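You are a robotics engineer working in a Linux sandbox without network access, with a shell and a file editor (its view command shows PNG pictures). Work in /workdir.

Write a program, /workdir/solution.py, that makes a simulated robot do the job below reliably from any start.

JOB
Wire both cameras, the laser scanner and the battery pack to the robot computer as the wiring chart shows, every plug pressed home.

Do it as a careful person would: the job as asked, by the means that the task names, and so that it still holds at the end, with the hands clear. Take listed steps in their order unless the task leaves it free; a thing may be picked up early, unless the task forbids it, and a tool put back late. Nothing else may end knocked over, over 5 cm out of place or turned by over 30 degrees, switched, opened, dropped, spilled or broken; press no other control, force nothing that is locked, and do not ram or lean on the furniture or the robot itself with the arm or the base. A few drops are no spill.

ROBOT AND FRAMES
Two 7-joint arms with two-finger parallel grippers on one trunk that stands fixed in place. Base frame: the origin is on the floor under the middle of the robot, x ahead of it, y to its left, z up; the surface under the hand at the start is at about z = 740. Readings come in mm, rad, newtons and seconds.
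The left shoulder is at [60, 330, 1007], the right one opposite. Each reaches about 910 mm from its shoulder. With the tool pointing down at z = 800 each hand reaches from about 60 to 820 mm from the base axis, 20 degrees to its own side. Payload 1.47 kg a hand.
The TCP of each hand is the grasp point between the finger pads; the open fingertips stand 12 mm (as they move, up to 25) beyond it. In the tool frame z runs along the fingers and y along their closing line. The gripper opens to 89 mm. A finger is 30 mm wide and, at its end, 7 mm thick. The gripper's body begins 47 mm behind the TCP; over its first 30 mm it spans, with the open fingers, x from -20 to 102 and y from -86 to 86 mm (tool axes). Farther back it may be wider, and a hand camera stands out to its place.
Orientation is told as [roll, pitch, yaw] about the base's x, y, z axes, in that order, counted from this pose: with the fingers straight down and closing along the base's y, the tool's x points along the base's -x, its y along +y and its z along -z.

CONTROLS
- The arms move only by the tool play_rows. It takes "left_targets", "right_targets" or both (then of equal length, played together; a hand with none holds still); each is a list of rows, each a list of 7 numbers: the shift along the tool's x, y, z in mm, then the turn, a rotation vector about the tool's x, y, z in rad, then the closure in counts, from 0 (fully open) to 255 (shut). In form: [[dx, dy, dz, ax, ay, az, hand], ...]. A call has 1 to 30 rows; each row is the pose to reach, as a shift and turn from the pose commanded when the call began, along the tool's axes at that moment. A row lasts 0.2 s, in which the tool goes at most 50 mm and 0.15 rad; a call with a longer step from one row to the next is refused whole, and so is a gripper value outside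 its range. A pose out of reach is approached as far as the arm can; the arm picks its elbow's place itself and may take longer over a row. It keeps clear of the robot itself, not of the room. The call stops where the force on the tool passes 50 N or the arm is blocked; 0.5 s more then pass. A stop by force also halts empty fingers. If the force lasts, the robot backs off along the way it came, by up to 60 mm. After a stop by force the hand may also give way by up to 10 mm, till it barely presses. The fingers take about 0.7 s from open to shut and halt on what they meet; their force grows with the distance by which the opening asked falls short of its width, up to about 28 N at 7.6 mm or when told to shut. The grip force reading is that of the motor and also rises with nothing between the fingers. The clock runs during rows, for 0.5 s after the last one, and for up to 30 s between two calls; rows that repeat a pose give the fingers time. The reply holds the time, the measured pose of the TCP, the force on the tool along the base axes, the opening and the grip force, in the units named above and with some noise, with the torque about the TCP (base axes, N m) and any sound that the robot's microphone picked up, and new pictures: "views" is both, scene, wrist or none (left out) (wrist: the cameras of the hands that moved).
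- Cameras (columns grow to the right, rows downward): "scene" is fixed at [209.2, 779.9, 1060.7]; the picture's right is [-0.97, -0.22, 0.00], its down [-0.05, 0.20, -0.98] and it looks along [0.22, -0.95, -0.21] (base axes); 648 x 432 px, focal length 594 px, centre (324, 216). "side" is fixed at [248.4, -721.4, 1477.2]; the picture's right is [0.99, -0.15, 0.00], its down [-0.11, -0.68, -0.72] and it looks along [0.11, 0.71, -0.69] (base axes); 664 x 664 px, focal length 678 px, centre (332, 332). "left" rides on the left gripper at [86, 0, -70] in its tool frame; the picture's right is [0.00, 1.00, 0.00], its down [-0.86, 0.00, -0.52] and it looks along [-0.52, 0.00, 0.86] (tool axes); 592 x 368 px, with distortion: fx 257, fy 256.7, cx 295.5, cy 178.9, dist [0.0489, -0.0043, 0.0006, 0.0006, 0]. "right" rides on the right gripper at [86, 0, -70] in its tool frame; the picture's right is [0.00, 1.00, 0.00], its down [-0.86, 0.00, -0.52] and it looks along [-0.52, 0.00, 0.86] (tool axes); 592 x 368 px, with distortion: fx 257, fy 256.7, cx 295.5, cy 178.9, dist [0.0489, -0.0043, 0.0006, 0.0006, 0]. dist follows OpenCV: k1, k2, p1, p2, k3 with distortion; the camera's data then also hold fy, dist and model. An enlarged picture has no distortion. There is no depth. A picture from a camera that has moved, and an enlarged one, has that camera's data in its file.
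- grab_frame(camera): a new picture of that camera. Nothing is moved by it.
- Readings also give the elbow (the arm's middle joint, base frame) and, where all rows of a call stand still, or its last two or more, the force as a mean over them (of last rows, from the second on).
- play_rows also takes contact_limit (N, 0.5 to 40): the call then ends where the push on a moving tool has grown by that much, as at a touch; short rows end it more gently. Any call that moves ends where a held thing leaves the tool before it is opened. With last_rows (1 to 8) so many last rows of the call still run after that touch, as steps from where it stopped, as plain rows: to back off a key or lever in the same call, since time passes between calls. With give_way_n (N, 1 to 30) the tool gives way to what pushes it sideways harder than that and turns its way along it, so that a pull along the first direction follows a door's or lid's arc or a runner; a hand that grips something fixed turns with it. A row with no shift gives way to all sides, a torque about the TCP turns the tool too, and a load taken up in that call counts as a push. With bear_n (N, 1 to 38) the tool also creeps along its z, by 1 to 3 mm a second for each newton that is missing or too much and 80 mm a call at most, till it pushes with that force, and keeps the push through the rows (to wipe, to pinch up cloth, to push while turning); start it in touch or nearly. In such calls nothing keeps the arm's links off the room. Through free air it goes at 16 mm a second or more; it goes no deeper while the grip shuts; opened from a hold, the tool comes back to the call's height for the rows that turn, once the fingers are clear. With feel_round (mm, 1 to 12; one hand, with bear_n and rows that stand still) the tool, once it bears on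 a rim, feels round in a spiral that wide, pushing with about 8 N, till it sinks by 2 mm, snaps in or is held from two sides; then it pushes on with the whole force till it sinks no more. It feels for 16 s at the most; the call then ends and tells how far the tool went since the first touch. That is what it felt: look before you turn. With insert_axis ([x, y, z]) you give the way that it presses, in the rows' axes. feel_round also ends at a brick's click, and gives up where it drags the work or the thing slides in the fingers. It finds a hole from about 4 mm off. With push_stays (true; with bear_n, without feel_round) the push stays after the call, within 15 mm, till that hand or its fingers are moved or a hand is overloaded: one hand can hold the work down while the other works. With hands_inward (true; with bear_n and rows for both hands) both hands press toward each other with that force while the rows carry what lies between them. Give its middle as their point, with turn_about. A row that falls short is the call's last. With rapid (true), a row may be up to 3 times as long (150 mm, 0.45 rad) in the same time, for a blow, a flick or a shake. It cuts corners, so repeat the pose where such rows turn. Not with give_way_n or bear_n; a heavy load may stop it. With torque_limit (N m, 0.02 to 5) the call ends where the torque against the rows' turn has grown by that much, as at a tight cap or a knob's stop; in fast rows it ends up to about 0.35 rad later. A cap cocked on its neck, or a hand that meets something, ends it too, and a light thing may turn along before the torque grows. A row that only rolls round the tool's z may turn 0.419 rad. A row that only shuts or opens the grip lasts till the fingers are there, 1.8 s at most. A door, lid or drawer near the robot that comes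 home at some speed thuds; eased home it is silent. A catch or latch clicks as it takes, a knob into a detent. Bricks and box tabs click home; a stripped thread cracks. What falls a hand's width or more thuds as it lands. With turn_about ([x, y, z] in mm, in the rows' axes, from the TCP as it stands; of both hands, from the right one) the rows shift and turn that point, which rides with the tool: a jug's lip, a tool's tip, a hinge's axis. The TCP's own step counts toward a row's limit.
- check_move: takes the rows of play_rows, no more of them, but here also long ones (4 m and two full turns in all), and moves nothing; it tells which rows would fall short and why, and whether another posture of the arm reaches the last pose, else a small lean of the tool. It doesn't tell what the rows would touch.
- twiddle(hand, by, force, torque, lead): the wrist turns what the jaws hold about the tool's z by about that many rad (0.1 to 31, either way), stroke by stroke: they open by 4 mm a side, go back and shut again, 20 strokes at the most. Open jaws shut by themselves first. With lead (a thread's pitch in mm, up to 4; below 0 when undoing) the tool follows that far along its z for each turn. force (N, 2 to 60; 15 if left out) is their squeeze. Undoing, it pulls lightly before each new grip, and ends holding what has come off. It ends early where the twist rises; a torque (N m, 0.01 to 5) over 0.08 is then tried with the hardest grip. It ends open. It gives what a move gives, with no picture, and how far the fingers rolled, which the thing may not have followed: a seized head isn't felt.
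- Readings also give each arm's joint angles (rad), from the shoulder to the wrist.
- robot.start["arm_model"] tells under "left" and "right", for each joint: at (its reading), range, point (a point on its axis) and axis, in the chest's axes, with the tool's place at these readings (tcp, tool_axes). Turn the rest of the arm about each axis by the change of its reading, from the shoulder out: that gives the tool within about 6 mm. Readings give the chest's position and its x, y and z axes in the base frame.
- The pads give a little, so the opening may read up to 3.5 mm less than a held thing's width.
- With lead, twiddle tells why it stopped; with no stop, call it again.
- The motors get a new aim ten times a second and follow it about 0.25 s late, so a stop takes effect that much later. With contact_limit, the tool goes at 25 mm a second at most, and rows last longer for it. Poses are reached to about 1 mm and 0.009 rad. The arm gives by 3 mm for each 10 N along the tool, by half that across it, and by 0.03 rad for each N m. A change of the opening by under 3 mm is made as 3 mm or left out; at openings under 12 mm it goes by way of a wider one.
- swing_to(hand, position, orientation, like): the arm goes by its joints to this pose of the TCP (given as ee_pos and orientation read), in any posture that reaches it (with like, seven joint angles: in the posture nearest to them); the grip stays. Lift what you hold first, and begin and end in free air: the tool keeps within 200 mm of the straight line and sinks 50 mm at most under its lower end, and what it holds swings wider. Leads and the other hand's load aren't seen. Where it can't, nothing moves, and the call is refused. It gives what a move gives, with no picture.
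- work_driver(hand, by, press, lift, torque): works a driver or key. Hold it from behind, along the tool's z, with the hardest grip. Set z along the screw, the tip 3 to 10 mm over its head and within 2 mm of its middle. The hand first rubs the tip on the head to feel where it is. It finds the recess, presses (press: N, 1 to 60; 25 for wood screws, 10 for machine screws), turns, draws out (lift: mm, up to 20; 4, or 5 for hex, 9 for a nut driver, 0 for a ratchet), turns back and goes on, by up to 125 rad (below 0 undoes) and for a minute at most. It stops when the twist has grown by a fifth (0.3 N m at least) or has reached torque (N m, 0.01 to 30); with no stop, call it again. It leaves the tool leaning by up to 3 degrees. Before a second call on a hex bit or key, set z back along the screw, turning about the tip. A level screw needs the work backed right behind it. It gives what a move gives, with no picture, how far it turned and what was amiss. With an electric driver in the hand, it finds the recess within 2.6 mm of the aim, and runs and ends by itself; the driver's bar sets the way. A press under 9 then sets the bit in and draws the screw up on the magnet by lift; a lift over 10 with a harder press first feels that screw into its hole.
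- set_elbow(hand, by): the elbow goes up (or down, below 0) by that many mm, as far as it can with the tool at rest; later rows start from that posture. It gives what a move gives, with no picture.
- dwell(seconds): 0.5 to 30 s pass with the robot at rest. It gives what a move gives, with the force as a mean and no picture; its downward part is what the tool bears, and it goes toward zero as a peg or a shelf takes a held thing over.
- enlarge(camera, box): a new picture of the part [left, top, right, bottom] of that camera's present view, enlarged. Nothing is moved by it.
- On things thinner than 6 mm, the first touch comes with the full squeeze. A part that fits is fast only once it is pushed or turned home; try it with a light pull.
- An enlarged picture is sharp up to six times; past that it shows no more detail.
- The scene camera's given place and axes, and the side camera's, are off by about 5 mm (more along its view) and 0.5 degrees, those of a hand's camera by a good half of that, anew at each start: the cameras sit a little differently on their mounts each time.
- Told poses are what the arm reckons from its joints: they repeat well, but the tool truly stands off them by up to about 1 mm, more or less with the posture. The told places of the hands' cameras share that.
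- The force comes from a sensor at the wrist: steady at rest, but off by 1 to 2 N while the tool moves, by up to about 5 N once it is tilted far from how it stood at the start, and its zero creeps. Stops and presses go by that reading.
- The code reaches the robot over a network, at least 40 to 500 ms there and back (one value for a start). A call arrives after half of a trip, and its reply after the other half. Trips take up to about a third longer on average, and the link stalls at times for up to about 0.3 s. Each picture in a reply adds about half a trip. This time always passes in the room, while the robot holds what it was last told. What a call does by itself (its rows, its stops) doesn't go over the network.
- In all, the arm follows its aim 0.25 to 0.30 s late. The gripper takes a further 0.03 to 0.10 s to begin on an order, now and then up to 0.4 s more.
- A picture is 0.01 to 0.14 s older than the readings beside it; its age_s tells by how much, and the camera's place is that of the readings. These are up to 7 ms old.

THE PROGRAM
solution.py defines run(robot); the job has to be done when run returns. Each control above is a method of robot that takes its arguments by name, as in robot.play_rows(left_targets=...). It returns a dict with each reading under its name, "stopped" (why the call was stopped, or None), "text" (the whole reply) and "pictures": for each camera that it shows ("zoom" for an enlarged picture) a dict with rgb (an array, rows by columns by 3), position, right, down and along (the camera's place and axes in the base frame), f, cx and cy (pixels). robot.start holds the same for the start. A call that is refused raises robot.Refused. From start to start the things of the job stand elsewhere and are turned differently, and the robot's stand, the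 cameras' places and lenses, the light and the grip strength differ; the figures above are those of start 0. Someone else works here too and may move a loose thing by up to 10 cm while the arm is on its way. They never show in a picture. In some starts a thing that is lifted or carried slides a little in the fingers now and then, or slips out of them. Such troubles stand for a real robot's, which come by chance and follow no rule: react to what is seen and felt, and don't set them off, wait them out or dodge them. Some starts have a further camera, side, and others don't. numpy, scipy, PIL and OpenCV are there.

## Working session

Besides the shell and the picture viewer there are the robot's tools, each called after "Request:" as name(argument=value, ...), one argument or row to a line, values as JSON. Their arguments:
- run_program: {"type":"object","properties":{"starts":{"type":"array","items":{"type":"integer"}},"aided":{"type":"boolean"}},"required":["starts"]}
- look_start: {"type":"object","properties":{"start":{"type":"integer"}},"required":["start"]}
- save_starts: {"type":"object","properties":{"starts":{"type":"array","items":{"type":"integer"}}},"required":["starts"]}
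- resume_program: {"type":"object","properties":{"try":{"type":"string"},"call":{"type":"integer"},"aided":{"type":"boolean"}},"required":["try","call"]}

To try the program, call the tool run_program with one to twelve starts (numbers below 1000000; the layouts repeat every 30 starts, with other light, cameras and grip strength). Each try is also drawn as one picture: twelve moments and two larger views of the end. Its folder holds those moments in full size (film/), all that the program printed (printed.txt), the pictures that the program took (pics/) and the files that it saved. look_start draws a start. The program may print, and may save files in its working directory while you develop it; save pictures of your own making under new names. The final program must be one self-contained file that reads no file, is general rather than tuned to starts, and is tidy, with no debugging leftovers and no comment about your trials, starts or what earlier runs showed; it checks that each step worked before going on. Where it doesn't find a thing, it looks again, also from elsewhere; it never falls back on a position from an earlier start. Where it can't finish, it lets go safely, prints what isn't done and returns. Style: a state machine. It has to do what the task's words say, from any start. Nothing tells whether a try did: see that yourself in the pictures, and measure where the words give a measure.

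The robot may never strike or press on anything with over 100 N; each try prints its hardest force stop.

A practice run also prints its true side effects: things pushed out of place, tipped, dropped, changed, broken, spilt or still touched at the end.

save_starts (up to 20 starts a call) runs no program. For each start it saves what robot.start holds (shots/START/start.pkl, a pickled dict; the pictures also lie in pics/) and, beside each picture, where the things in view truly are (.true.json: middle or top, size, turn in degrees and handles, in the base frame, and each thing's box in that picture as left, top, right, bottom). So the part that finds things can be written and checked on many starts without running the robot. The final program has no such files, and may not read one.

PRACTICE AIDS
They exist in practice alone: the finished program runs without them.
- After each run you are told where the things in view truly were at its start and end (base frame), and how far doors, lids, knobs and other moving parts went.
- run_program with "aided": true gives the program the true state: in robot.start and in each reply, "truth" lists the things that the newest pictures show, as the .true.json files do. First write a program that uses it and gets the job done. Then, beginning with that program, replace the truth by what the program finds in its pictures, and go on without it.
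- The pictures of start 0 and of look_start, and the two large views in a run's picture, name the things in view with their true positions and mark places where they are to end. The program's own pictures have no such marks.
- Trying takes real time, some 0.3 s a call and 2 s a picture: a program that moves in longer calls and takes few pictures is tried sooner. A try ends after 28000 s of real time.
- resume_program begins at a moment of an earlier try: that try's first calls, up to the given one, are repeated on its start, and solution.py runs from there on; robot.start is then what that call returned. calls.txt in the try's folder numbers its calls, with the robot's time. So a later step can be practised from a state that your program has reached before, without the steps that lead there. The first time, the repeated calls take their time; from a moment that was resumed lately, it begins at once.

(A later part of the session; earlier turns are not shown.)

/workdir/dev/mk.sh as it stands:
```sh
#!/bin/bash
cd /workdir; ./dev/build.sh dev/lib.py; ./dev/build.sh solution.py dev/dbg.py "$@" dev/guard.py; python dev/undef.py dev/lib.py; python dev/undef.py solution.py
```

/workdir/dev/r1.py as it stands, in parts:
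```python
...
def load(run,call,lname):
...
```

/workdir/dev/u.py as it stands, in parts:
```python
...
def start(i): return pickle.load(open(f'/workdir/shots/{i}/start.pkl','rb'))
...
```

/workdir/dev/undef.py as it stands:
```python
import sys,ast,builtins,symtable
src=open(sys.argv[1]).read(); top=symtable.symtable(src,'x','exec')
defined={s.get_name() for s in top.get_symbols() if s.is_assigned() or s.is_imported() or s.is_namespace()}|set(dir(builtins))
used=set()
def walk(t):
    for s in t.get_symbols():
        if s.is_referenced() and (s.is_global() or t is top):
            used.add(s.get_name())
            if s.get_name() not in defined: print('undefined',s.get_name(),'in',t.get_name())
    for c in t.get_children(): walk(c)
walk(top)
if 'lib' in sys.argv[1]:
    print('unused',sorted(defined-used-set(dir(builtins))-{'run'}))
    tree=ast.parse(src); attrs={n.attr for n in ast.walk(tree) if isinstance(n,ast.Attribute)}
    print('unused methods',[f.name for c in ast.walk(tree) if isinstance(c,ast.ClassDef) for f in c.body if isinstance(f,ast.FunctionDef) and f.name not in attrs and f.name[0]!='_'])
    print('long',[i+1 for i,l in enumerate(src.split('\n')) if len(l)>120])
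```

```bash
cd /workdir && sed -n 281,565p src/j_job.py; cat dev/dbg.py dev/guard.py
```

```text
            if hands.readings["stopped"] or "snap" in hands.sounds and push[2] > SEATING_PUSH:
                return
            if "snap" not in hands.sounds:
                yield push[2]
            step = np.clip(inward + 0.4 * push * [1, 1, 0], -2, 2) - 2.5 * EZ
            hands.slide(hand, hands.aims[hand].shifted(step), stride=2)

    def lift_from_socket(self):
        task, hands = self.task, self.hands
        pose = hands.pose(task.hand)
        if task.entry and np.linalg.norm(pose.p - task.entry.tool.p) < 40:
            hands.move(task.hand, *(Pose(place, pose.R) for place in task.entry.path()[1::-1]), stride=10)

    def let_go(self):
        self.hands.open_to(self.task.hand, max(self.hands.gap(self.task.hand) + 4, PINCH_GAP))

    # ---- states

    def locate(self):
        """Find the rig; if the first pictures do not show it, look from other places."""
        origin = find_rig(self.hands.lenses.values())
        for shift in ([0, 0, 0], [-60, 70, 0], [60, -70, 0]):
            if origin is None:
                for hand in HANDS:
                    self.go(hand, [watch_stand(WORK_MIDDLE + shift, hand, 100)])
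                pictures = [self.hands.enlarge(hand, WORK_MIDDLE + BENCH * EZ, 220) for hand in HANDS]
                origin = find_rig([View(picture) for picture in pictures])
        if origin is None:
            raise Hitch("the rig is not in sight")
        self.rig = Rig(origin)
        return self.calibrate

    def calibrate(self):
        """Look at the sockets and at the fingertips, which tells how the cameras really sit."""
        hands, rig = self.hands, self.rig
        for hand in HANDS:
            hands.open_to(hand, SHOW_GAP)
            self.watch(hand)
        for hand in HANDS:
            self.sight_sockets(hand, SOCKETS, 30, 15)
        for hand in HANDS:
            self.go(hand, [Stand(looking(rig.origin + [x, SIDE[hand] * y, 960], rig.origin + [-70, 0, BENCH], -EX))
                           for x in (-110, -70) for y in (-30, 20, 70)])
            for _ in range(4):
                picture = hands.enlarge(hand, hands.pose(hand).apply(SHOWN_CORNERS), 12)
                if rig.learn_fingers(picture, hand, hands.pose(hand), SHOWN_CORNERS):
                    break
                hands.move(hand, hands.pose(hand).shifted([-12, 9 * SIDE[hand], 0]))
            self.sight_sockets(hand, [lead.port for lead in LEADS], 20, 9)
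            self.watch(hand)
        return self.choose

    def choose(self):
        """Look over the bench and settle on the next plug: a lead begun comes first, then one on top."""
        self.lead = self.task = None
        loose = [lead for lead in LEADS if self.free_sockets(lead)
                 and self.hitches[lead] < HITCHES_PER_LEAD and self.presses[lead] < PRESSES_PER_LEAD]
        if "pop" in self.hands.sounds or not (loose or self.inspected):
            return self.inspect
        if not loose:
            return None
        self.views, self.inspected = self.bench_views(), False
        ranks = {lead: (2 * self.hitches[lead] // HITCHES_PER_LEAD, not self.presses[lead]) for lead in loose}
        leads = self.uppermost([lead for lead in loose if ranks[lead] == min(ranks.values())])
        tasks = []
        for self.lead in leads:
            if all(task.cost() > 14 for task in tasks):
                self.plugs[self.lead] = self.loose_plugs(self.lead, self.views)
                tasks += filter(None, [self.plan_task()])
        self.task = min(tasks, key=Task.cost, default=None)
        self.lead = self.task.lead if self.task else leads[0]
        return self.search if self.too_awkward() else self.approach

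    def inspect(self):
        """See that the plugs which snapped home are home still; where in doubt, also from elsewhere.

        After a pop, one of them is not.  One that has been pressed anew is judged less strictly.
        """
        misses, filled = self.seat_misses()
        if any(misses.get(name, np.inf) > 0.8 * SEAT_TOLERANCE for name in self.home):
            self.look_aside()
            more, more_filled = self.seat_misses()
            self.watch(*HANDS)
            misses |= {name: (miss + misses.get(name, miss)) / 2 for name, miss in more.items()}
            filled |= more_filled
        doubts = {name: misses.get(name, 0.9 * SEAT_TOLERANCE if name in filled else np.inf) - 0.7 * self.doubted[name]
                  for name in self.home}
        limit = min(max(doubts.values(), default=0), SEAT_TOLERANCE) if "pop" in self.hands.sounds else SEAT_TOLERANCE
        self.doubted.update(name for name, doubt in doubts.items() if limit <= doubt < 2 * SEAT_TOLERANCE)
        self.home = {name for name, doubt in doubts.items() if doubt < limit}
        self.hands.sounds.discard("pop")
        self.inspected = True
        return self.choose

    def search(self):
        """Look at a lead from other places; if no plug of it can be taken, plan to lay it out better."""
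        self.look_aside()
        views = self.bench_views()
        self.plugs[self.lead] = max(self.loose_plugs(self.lead, views), self.plugs[self.lead], key=len)
        self.watch(*HANDS)
        self.task = self.plan_task()
        fetch = self.too_awkward() and self.plan_fetch(views + self.views)
        self.hitches[self.lead] += 1
        if fetch and fetch.cost() < self.burden():
            self.task = fetch
            return self.fetch
        if not self.task:
            raise Hitch(f"the {self.lead.name} lead cannot be taken anywhere")
        return self.approach

    def fetch(self):
        """Pinch a lead that lies badly and lift it."""
        task, hands = self.task, self.hands
        self.pinched.append(task.plug.p)
        task.grasp = grasp = self.follow(task.hand, task.plans)
        hands.open_to(task.hand, grasp.gap)
        hands.move(task.hand, grasp.tool.shifted(32 * grasp.back), grasp.tool.shifted(12 * grasp.back))
        hands.slide(task.hand, grasp.tool, stride=3, contact_limit=5)
        hands.shut(task.hand)
        if hands.gap(task.hand) < 1.5:
            raise Hitch(f"the fingers did not shut on the {task.lead.name} lead")
        hands.slide(task.hand, Pose(grasp.path()[3], grasp.tool.R), stride=12, contact_limit=7)
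        return self.lay_down

    def approach(self):
        """Bring the hand close over the plug and look at it once more."""
        task, hands = self.task, self.hands
        lead, hand = task.lead, task.hand
        hands.open_to(hand, task.plans[0].option.gap)
        planned = self.follow(hand, task.plans)
        self.tries[task.socket, hand, planned.style[0]] += 1
        hands.move(hand, Pose(planned.path()[1], planned.tool.R))
        close = self.view(hand, task.plug.p, 36)
        plug, shares = fit_near(close, lead, task.plug)
        if shares[0] < 0.6:
            raise Hitch(f"the {lead.name} plug is no longer where it was")

        def change(grasp):
            return angle_between(grasp.tool.R, planned.tool.R)

        options = [grasp for grasp in grasps(lead, plug, self.ground([close]))
                   if change(grasp) < 0.5 and grasp.cost < planned.cost + 7]
        if not options:
            raise Hitch(f"there is no room to take the {lead.name} plug from here")
        task.plug, task.grasp = plug, min(options, key=lambda grasp: grasp.cost + (change(grasp) / 0.1) ** 2)
        return self.take

    def take(self):
        """Lower the fingers round the plug, shut them and lift it, unless it stands in its socket."""
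        task, hands = self.task, self.hands
        lead, hand, grasp = task.lead, task.hand, task.grasp
        hands.sounds.discard("snap")
        hands.move(hand, grasp.tool.shifted(28 * grasp.back), grasp.tool.shifted(14 * grasp.back))
        if hands.slide(hand, grasp.tool, stride=3, contact_limit=6) > 3.5:
            raise Hitch(f"the fingers met something over the {lead.name} plug")
        task.held, task.hole = squared(lead, hands.pose(hand).inverse() * task.plug), self.rig.socket(task.socket)
        hands.shut(hand)
        self.check_grip()
        if task.standing:
            task.entry = Entry(np.arctan2(task.plug.R[0, 1], -task.plug.R[1, 1]), hands.pose(hand), 0)
            return self.press if task.plug.R[2, 0] < -0.99 else self.back_out
        hands.move(hand, grasp.tool.shifted(10 * EZ), Pose(grasp.path()[3], grasp.tool.R), stride=16)
        self.check_hold()
        return self.carry

    def carry(self):
        """Turn the plug nose down, bring it over its socket and look at that."""
        task = self.task
        self.lift_from_socket()
        task.entry = self.go(task.hand, entries(task.lead, task.held, task.hole, self.ground()), self.leash())
        self.hands.move(task.hand, self.aim(45))
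        seen = self.sight_sockets(task.hand, [task.socket], 18, 4)
        task.hole = np.array([*seen.get(task.socket, task.hole)[:2], self.rig.socket(task.socket)[2]])
        return self.align

    def align(self):
        """Bring the plug near its socket and see how it sits in the hand now."""
        task, hands = self.task, self.hands
        hands.move(task.hand, self.aim(task.lead.depth + 16))
        self.check_hold()
        if angle_between(self.aim(0).R, hands.pose(task.hand).R) > 0.45:
            self.next_peck()
            return self.carry
        hands.move(task.hand, self.aim(task.lead.depth + 10), stride=5)
        return self.probe

    def probe(self):
        """Set the plug's tip just over the next place where the hole may be."""
        task = self.task
        self.hands.move(task.hand, self.aim(task.lead.depth + 2.5).shifted(self.next_peck()), stride=4)
        return self.press

    def press(self):
        """Push the plug down till it snaps home, stands on the rim or slips in the fingers."""
        task, hands = self.task, self.hands
        heights = []
        for force in self.pushes():
            self.check_grip()
            heights.append(self.height())
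            if heights[-1] > AT_LATCH and force > 10 + 2 * (heights[0] - heights[-1]):
                return self.back_out
            if force > 22 or heights[-1] < 2:
                break
        if "snap" in hands.sounds:
            self.home.add(task.socket)
            return self.release
        hands.slide(task.hand, hands.pose(task.hand))
        self.measure_hold()
        return self.push_home if self.in_hole() else self.back_out

    def push_home(self):
        """Push a stiff plug home with the fingertips on the back of its body, either side of the cord."""
        task, hands = self.task, self.hands
        tool = hands.pose(task.hand)
        plug = tool * task.held
        corner = min(tool.apply([[x * FINGER_WIDTH / 2, 0, FINGER_END] for x in (-1, 1)]), key=lambda p: p[2])
        hands.open_to(task.hand, hands.gap(task.hand) + 5)
        hands.move(task.hand, tool.shifted(plug.p + (task.lead.half[0] + 3) * EZ - corner), stride=7)
        hands.open_to(task.hand, CORD_GAP)
        task.held = hands.pose(task.hand).inverse() * plug.shifted(3 * EZ)
        firm = any(force > 34 or self.height() < -3 for force in self.pushes())
        if "snap" in hands.sounds or firm and abs(self.height()) < 2.5:
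            self.home.add(task.socket)
        return self.release

    def back_out(self):
        """Lift a plug that stands on the rim or askew; now and then it is lined up anew."""
        task, hands = self.task, self.hands
        rise = max(task.lead.depth + 2.5 - self.height(), 2.5)
        heard_before = set(hands.sounds)
        hands.move(task.hand, hands.pose(task.hand).shifted(rise * EZ), stride=5)
        hands.sounds = heard_before
        return self.align if task.pecks % 5 == 0 or rise > 5.5 else self.probe

    def release(self):
        """Let go of the plug in its socket and draw the hand away."""
        task, hands = self.task, self.hands
        gap = span(task.lead, task.held.R, EY) + 5
        task.held, task.entry.tool = None, hands.pose(task.hand)
        self.presses[task.lead] += 1
        self.tries.clear()
        hands.slide(task.hand, task.entry.tool)
        hands.open_to(task.hand, gap)
        aside, above = (Pose(place, task.entry.tool.R) for place in task.entry.path()[3:])
        hands.move(task.hand, aside, above, stride=14)
        if task.socket not in self.home:
            raise Hitch(f"the {task.lead.name} plug did not snap home in {task.socket}")
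        self.watch(task.hand)
        return self.choose

    def lay_down(self):
        """Put what is in the hand on the bench where it is easy to take; failing that, back where it was."""
        task, hands = self.task, self.hands
        held, options, task.held = task.held, task.grasp.onward, None
        self.tries.clear()
        self.lift_from_socket()
        if task.socket:
            options = rests(task.lead, held, self.anchor(), natural_reach(task.lead), self.ground(self.views))
        rest = self.go(task.hand, [*options, Rest(task.grasp.tool.shifted(2 * EZ), 60)], self.leash())
        hands.move(task.hand, rest.tool.shifted(25 * EZ))
        hands.slide(task.hand, rest.tool, stride=5, contact_limit=5)
        return self.withdraw

    def recover(self):
        """After a hitch: leave a plug that is in its socket there, and lay down one that is not."""
        task = self.task
        if not (task and task.held and self.hands.gap(task.hand) > 8):
            return self.withdraw
        return self.release if task.entry and self.in_hole() else self.lay_down

    def withdraw(self):
        """Let go, lift the hands clear and go back to look over the bench."""
        if self.task:
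            self.let_go()
        for hand in HANDS:
            pose = self.hands.pose(hand)
            if pose.p[2] < TRAVEL_LEVEL + 60:
                back = pose.shifted(10 * EZ - (110 if pose.R[0, 2] > 0.6 else 30) * pose.R[:, 2])
                self.hands.slide(hand, back, back.shifted(max(TRAVEL_LEVEL + 30 - back.p[2], 20) * EZ))
            self.watch(hand)
        return self.choose


def run(robot):
    Job(robot).run()

# ---------------------------------------------------------------- DEV LOGGING
import builtins as _b, sys as _sys, os as _os
BUDGET=(170,500)
np.set_printoptions(precision=1,suppress=True,linewidth=220)
_log=open('log.txt','w')
def note(*a): _b.print(*a,file=_log,flush=True)
def print(*a): note('!!',*a); _b.print(*[str(x)[:70] for x in a])
def _P(P): return f"p{P.p} d{(P.R[:,0]*100).round().astype(int)} roll{np.degrees(np.arctan2(P.R[2,1],P.R[2,2])):.0f}"
def _H(P):
    d=P.R[:,0]; return f"p{P.p} lean{np.degrees(np.arctan2(d[0],d[2])):.1f} yaw{np.degrees(d[1]):.1f} roll{(np.degrees(np.arctan2(P.R[1,2],-P.R[1,1]))+90)%180-90:.1f}"
def _T(J,L,P):
    c=P.p+P.R[:,0]*(L.depth-10)/2; T=[np.array(t['centre'])-c for t in J.hands.readings.get('truth') or [] if t['name']==L.name+' plug']
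    return 'true-est'+str(min(T,key=np.linalg.norm)) if T else ''
_n=[0]
def _draw(name,v,L,P):
    k=1.0; im=np.clip(255*(v.rgb[:,:,::-1]/255.)**.75,0,255).astype(np.uint8).copy()
    if P is not None and v.scale(P.p)>0:
        pts,_=outline(v,L,P)
        for q in v.project(pts): cv2.circle(im,tuple(np.round(q*8).astype(int)),7,(0,255,255),-1,cv2.LINE_AA,3)
        cv2.polylines(im,[np.round(hull(v,P.apply(L.tip))[1]*8).astype(np.int32)],True,(255,0,0),1,cv2.LINE_AA,3)
    _n[0]+=1; cv2.imwrite(f'd{_n[0]:03d}_{name}.jpg',im); return f'd{_n[0]:03d}'
def _keep(name,**k):
    def pk(x):
        if isinstance(x,Pose): return ('pose',x.p,x.R)
        if isinstance(x,View): return ('view',cv2.imencode('.png',x.rgb)[1],x.camera.p,x.camera.R,x.f,x.centre,x.covers)
        if isinstance(x,Lead): return ('lead',x.name)
        if isinstance(x,list): return [pk(y) for y in x]
        return x
    _pickle.dump({a:pk(b) for a,b in k.items()},open(f'k{_n[0]:03d}_{name}.pkl','wb'))
_fits=[]
_fp=fit_plug
def fit_plug(views,lead,pose,*a,**k):
    r=_fp(views,lead,pose,*a,**k); _fits.append((views,r,pose)); return r
def _wrap(cls,name,after):
    if not hasattr(cls,name): return
    f=getattr(cls,name)
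    @functools.wraps(f)
    def g(self,*a,**k):
        _fits.clear() if cls is Job else None; t=_time.process_time()
        try: r=f(self,*a,**k)
        except Hitch:
            if cls is Job and _fits and self.task:
                v,(P,sh),P0=_fits[-1]; note('  fail',_draw('fail_'+name,v[0],self.task.lead,P),[x[1][1].round(2).tolist() for x in _fits][:6],_T(self,self.task.lead,P0))
                _keep('fail_'+name,views=v,lead=self.task.lead,before=P0,tool=self.hands.pose(self.task.hand),gap=self.hands.gap(self.task.hand),truth=self.hands.readings.get('truth')); _fits.clear()
            raise
        after(self,r,_time.process_time()-t,*a,**k); return r
    setattr(cls,name,g)
def _call(s,r,t,control,**k):
    s.ncall=getattr(s,'ncall',0)+1
    if control in('play_rows','swing_to'):
        h=k.get('hand') or ('left' if 'left_targets' in k else 'right'); x=r['text']
        extra=[l for l in x.split('\n') if not l.startswith(('left','right','clock','chest','stops so far','stopped')) and l.strip()]
        note(f"    #{s.ncall} {control[:5]} {h[0]} t{r['clock']:.0f} p{np.array(r[h+'_ee_pos'])} q{s.joints(h)} F{np.array(r[h+'_contact_force'])} M{np.array(r[h+'_moment'])*100} gap{r[h+'_finger_gap']}",(r['stopped'] or '')[:90],' | '.join(extra)[:200])
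_wrap(Hands,'call',_call)
_fpl=find_plug
def find_plug(views,lead,near):
    P=_fpl(views,lead,near)
    if P is None: note('  noplug',lead.name,near,[_draw('none',v,lead,None) for v in views]); _keep('none',views=views,lead=lead,near=near)
    else: note('  plug',lead.name,_P(P.shifted(-_J[0].rig.origin)),_fp(views,lead,P,(1,))[1].round(2).tolist(),_T(_J[0],lead,P),[_draw('far',v,lead,P) for v in views][0]); _keep('far',views=views,lead=lead,near=near,pose=P)
    return P
_lu=lies_under; _lun={}
def lies_under(view,lead,other,place):
    r=_lu(view,lead,other,place)
    if id(view) not in _lun: _lun[id(view)]=(view,_draw('meet',view,None,None)); _keep('meet',views=[view],place=place)
    if r: note('  under',lead.name,other.name,_lun[id(view)][1])
    return r
_wrap(Job,'uppermost',lambda s,r,t,l: len(l)>1 and note('UPPER',[x.name for x in r],'of',len(l)))
def _pt(s,r,t,*a):
    _pickle.dump(dict(origin=s.rig.origin,home=s.home,lead=s.lead.name,plugs=[(p.p,p.R,n) for p,n in s.plugs[s.lead]],q={h:s.hands.joints(h) for h in HANDS},front=np.uint8(2*(s.ground(s.views).heights[90:410,380:1000]-BENCH).clip(0,120))),open(f'p{s.hands.ncall:03d}_{s.lead.name}.pkl','wb'))
    p=r and r.plans[0]; lead=s.lead
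    note(f'#{s.hands.ncall} TASK',lead.name,'NONE' if r is None else f"{r.socket} {'STANDING ' if r.standing else ''}{r.hand} y{r.plug.p[1]-s.rig.origin[1]:.0f} plan{p.cost:.1f} grasp{p.option.cost:.1f} {p.option.style} {_H(p.option.tool.inverse()*r.plug)}",f'cpu{t:.1f}')
_wrap(Job,'plan_task',_pt); _wrap(Job,'plan_fetch',_pt)
def _ap(s,r,t):
    k=s.task; v,(P,sh),P0=_fits[-1]; note(' close',_P(k.plug.shifted(-s.rig.origin)),f'cost{k.grasp.cost:.1f}',k.grasp.style,_H(k.grasp.tool.inverse()*k.plug),sh.round(2).tolist(),_T(s,k.lead,k.plug),_draw('close',v[0],k.lead,k.plug))
    _keep('close',views=v,lead=k.lead,before=P0,pose=P,truth=s.hands.readings.get('truth'))
_wrap(Job,'approach',_ap)
def _mh(s,r,t):
    k=s.task; T=s.hands.pose(k.hand); P=T*k.held; v=_fits[0][0][0]; note(' held',_H(k.held),'area',pad_touch(k.lead,k.held)[0],'gap',s.hands.gap(k.hand),_fp([v],k.lead,P,(1,))[1].round(2).tolist(),_T(s,k.lead,P),_draw('held',v,k.lead,P))
    _keep('held',views=[v],lead=k.lead,before=_fits[0][2],pose=P,tool=T,gap=s.hands.gap(k.hand),truth=s.hands.readings.get('truth'))
_wrap(Job,'measure_hold',_mh)
def _ss(s,r,t,*a): note(' sockets',len(r),'origin',s.rig.origin,*([n+str(p-s.rig.socket(n)) for n,p in r.items()] if len(a[1])==1 else [s.rig.mount_error(h).p for h in HANDS]))
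_wrap(Job,'sight_sockets',_ss)
_fs=find_standing
def find_standing(views,lead,socket):
    P=_fs(views,lead,socket); S=seated(lead,socket); Q=P or S
    note('  standing',lead.name,None if P is None else P.p-S.p,_fp(views,lead,Q,(1,))[1].round(2).tolist(),_T(_J[0],lead,S),[_draw('stand',v,lead,Q) for v in views][0]); return P
def _F(s): return s.hands.force(s.task.hand)
def _tip(s):
    k=s.task; a=k.entry.away(); return ((s.hands.pose(k.hand)*k.held).apply(k.lead.nose)-k.hole)@np.array([a,np.cross(EZ,a),EZ]).T
_steps=[]
def _pr(s,r,t): _steps.clear(); _steps.append(('at',_tip(s),_F(s)))
_wrap(Job,'probe',_pr)
def _sl(h,r,t,*a,**k):
    s=_J[0]
    if k.get('stride')==2 and s.task.held and s.task.entry: _steps.append(('',_tip(s),_F(s)))
_wrap(Hands,'slide',_sl)
def _ps(s,r,t):
    k=s.task; a=k.entry.away(); M=np.array([a,np.cross(EZ,a),EZ]).T; f0=_steps[0][2] if _steps[0][0] else 0*_steps[0][2]
    note(' press',k.pecks,r.__name__,'SNAP' if 'snap' in s.hands.sounds else '','at',_steps[0][1],' '.join('%.1f@%.0f'%(-p[2],(f-f0)[2]) for _,p,f in _steps[1:]),'end',_steps[-1][1][:2],((_steps[-1][2]-f0)@M)[:2]); _steps.clear()
_wrap(Job,'press',_ps); _wrap(Job,'push_home',lambda s,r,t:(note(' PUSH_HOME',s.task.socket in s.home),_ps(s,r,t)))
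def _sw(h,r,t,hand,q):
    if not r: note(' REFUSED',hand,np.round(h.joints(hand),2).tolist(),np.round(q,2).tolist())
_wrap(Hands,'swing',_sw)
def _cr(s,r,t): k=s.task; note(' entry head%.0f'%np.degrees(k.entry.heading),'away',k.entry.away()[:2],'cost%.1f'%k.entry.cost)
_wrap(Job,'carry',_cr)
def _in(s,r,t): note('INSPECT home',sorted(s.home))
_wrap(Job,'inspect',_in)
_wrap(Job,'calibrate',lambda s,r,t:_pickle.dump(s.rig.__dict__,open('rig.pkl','wb')))
for _nm in ('search','fetch','lay_down'): _wrap(Job,_nm,lambda s,r,t,n=_nm: note(f'#{s.hands.ncall} DONE',n))
def _rw(s,r,t,hand,*a,**k): note('    # off',s.pose(hand).p-s.aims[hand].p)
_wrap(Hands,'rows',_rw); _wrap(Hands,'enlarge',_rw)
BUDGET=(950,2700)
_J=[]
def main(robot):
    _J.append(Job(robot))
    try: _J[0].run()
    except Exception:
        import traceback; note(traceback.format_exc()); _b.print(traceback.format_exc()[-300:])


# ---------------------------------------------------------------- DEV GUARD
import time as _time, pickle as _pickle
class OutOfBudget(BaseException):
    pass
class Guard:
    def __init__(s, robot, calls=400, secs=900):
        s._r=robot; s._n=0; s._calls=calls; s._secs=secs; s._t=_time.time(); s.start=robot.start; s.Refused=robot.Refused; s.spent={}
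    def __getattr__(s,name):
        f=getattr(s._r,name)
        def call(**kw):
            s._n+=1
            if s._n>s._calls or _time.time()-s._t>s._secs: raise OutOfBudget()
            t=_time.time()
            try: return f(**kw)
            finally:
                e=s.spent.setdefault(name,[0,0]); e[0]+=1; e[1]=round(e[1]+_time.time()-t,1)
        return call
def run(robot):
    g=Guard(robot,*BUDGET)

    try: main(g)
    except OutOfBudget: print('OUT OF BUDGET')
    note('real',round(_time.time()-g._t),'cpu',round(_time.process_time()),g.spent)
```

```bash
cd /workdir && ls shots/1001 shots/1001/pics && python - <<'E'
import pickle,numpy as np,cv2,json,glob
ims=[]
for s in [1001,2002,3003,4004,5005,6006,7007,8008,9009,123456,654321,0]:
    d=pickle.load(open(f'shots/{s}/start.pkl','rb'))
    p=d['pictures']['left']['rgb'][:,:,::-1]
    im=p.copy(); cv2.putText(im,str(s),(5,20),0,0.7,(0,255,255),2)
    ims.append(im)
cv2.imwrite('dev/charts.png',np.vstack([np.hstack(ims[i:i+3]) for i in range(0,12,3)]))
E
```

```text
shots/1001:
pics
start.pkl

shots/1001/pics:
000_left.json
000_left.png
000_left.true.json
000_right.json
000_right.png
000_right.true.json
000_scene.json
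000_scene.png
000_scene.true.json
000_side.json
000_side.png
000_side.true.json
```

View /workdir/dev/charts.png

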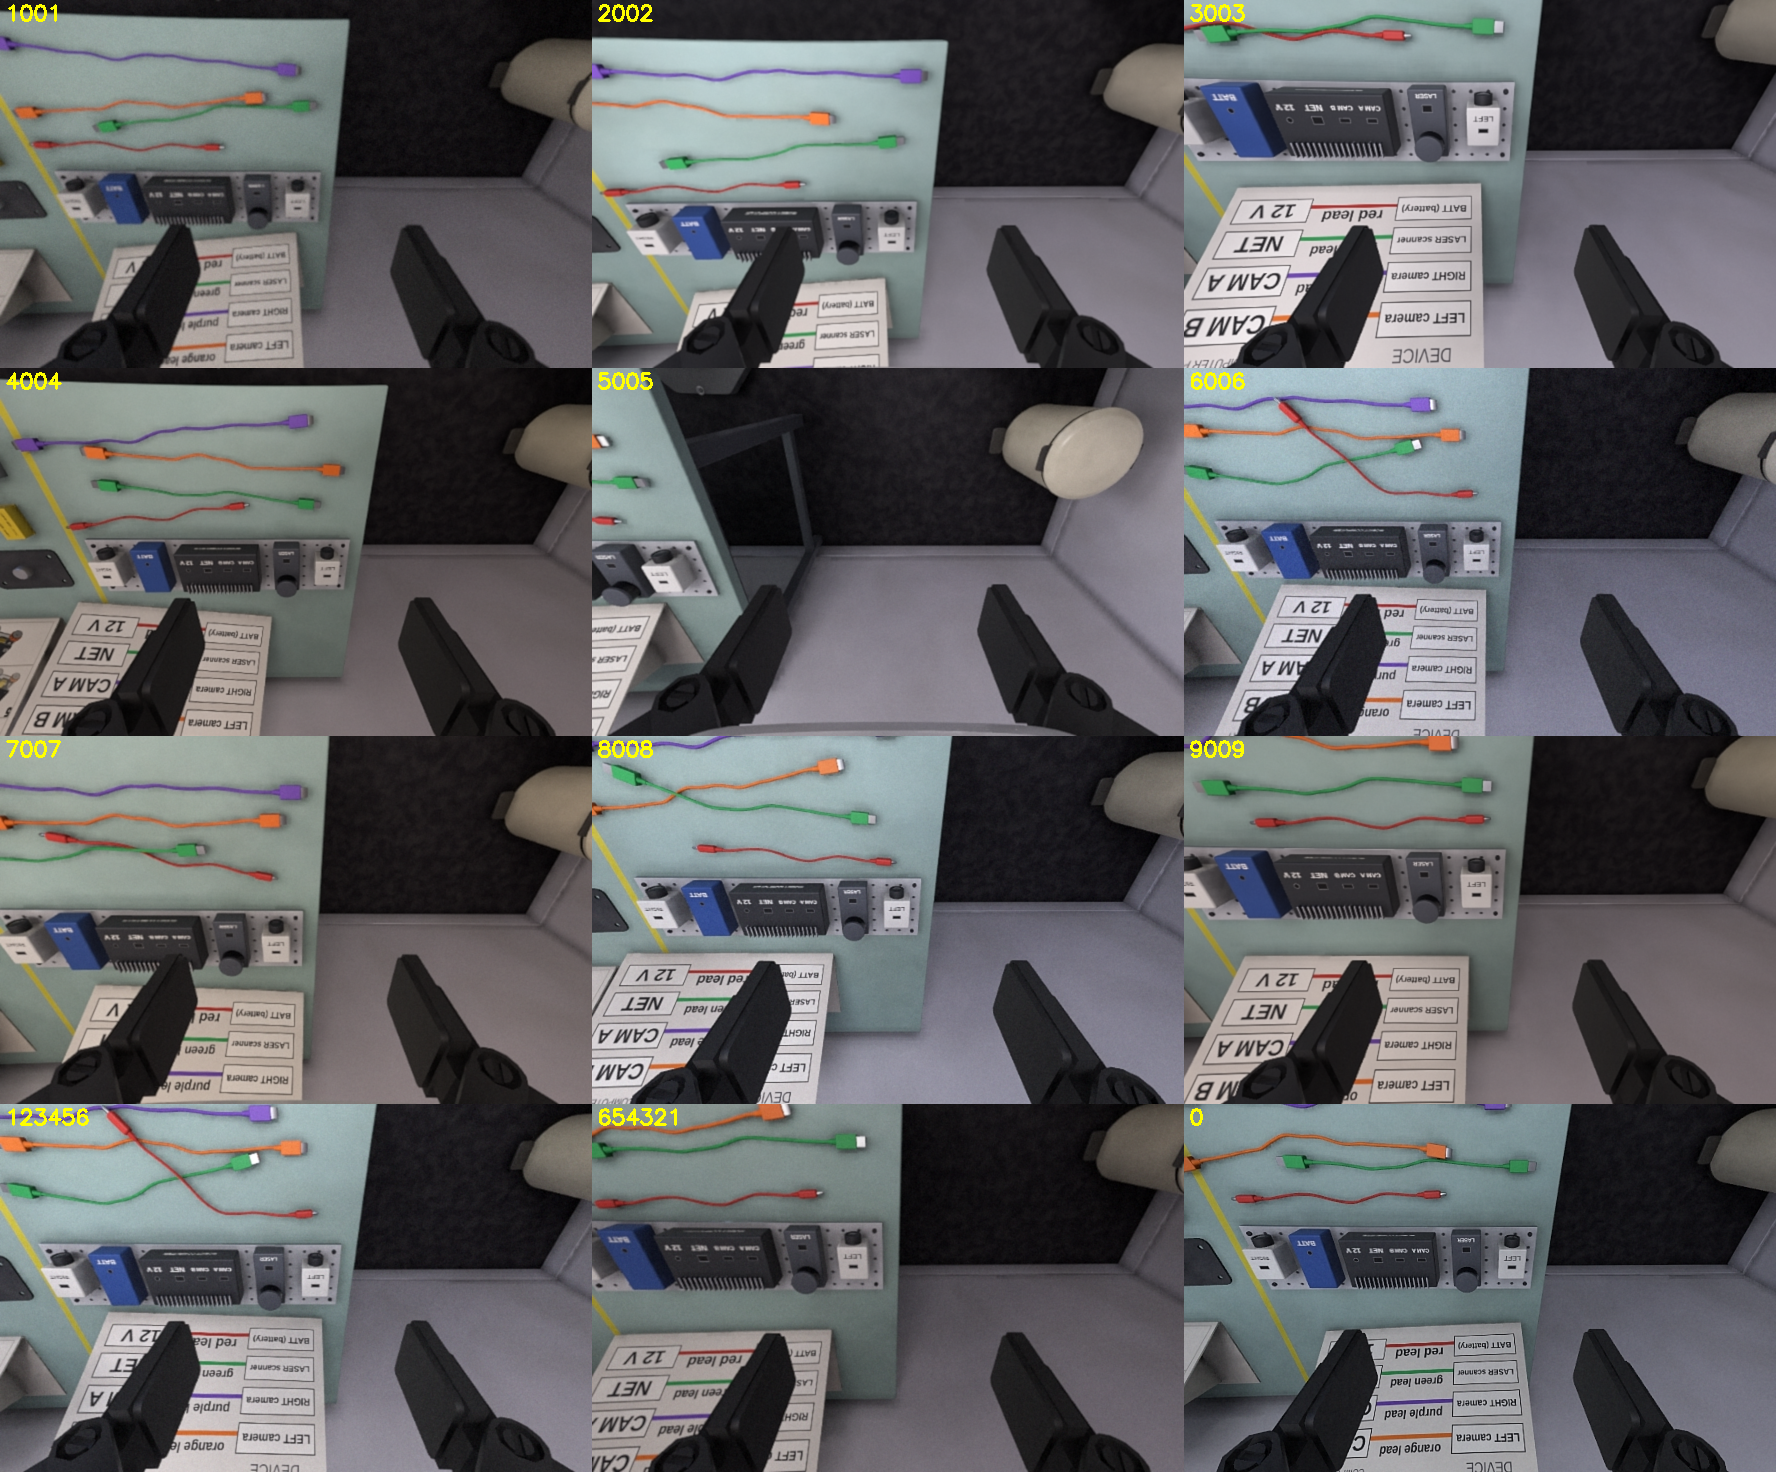

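```bash
cd /workdir && ./dev/mk.sh && cp -r src dev/src_023
```

```text
unused []
unused methods []
long []
```

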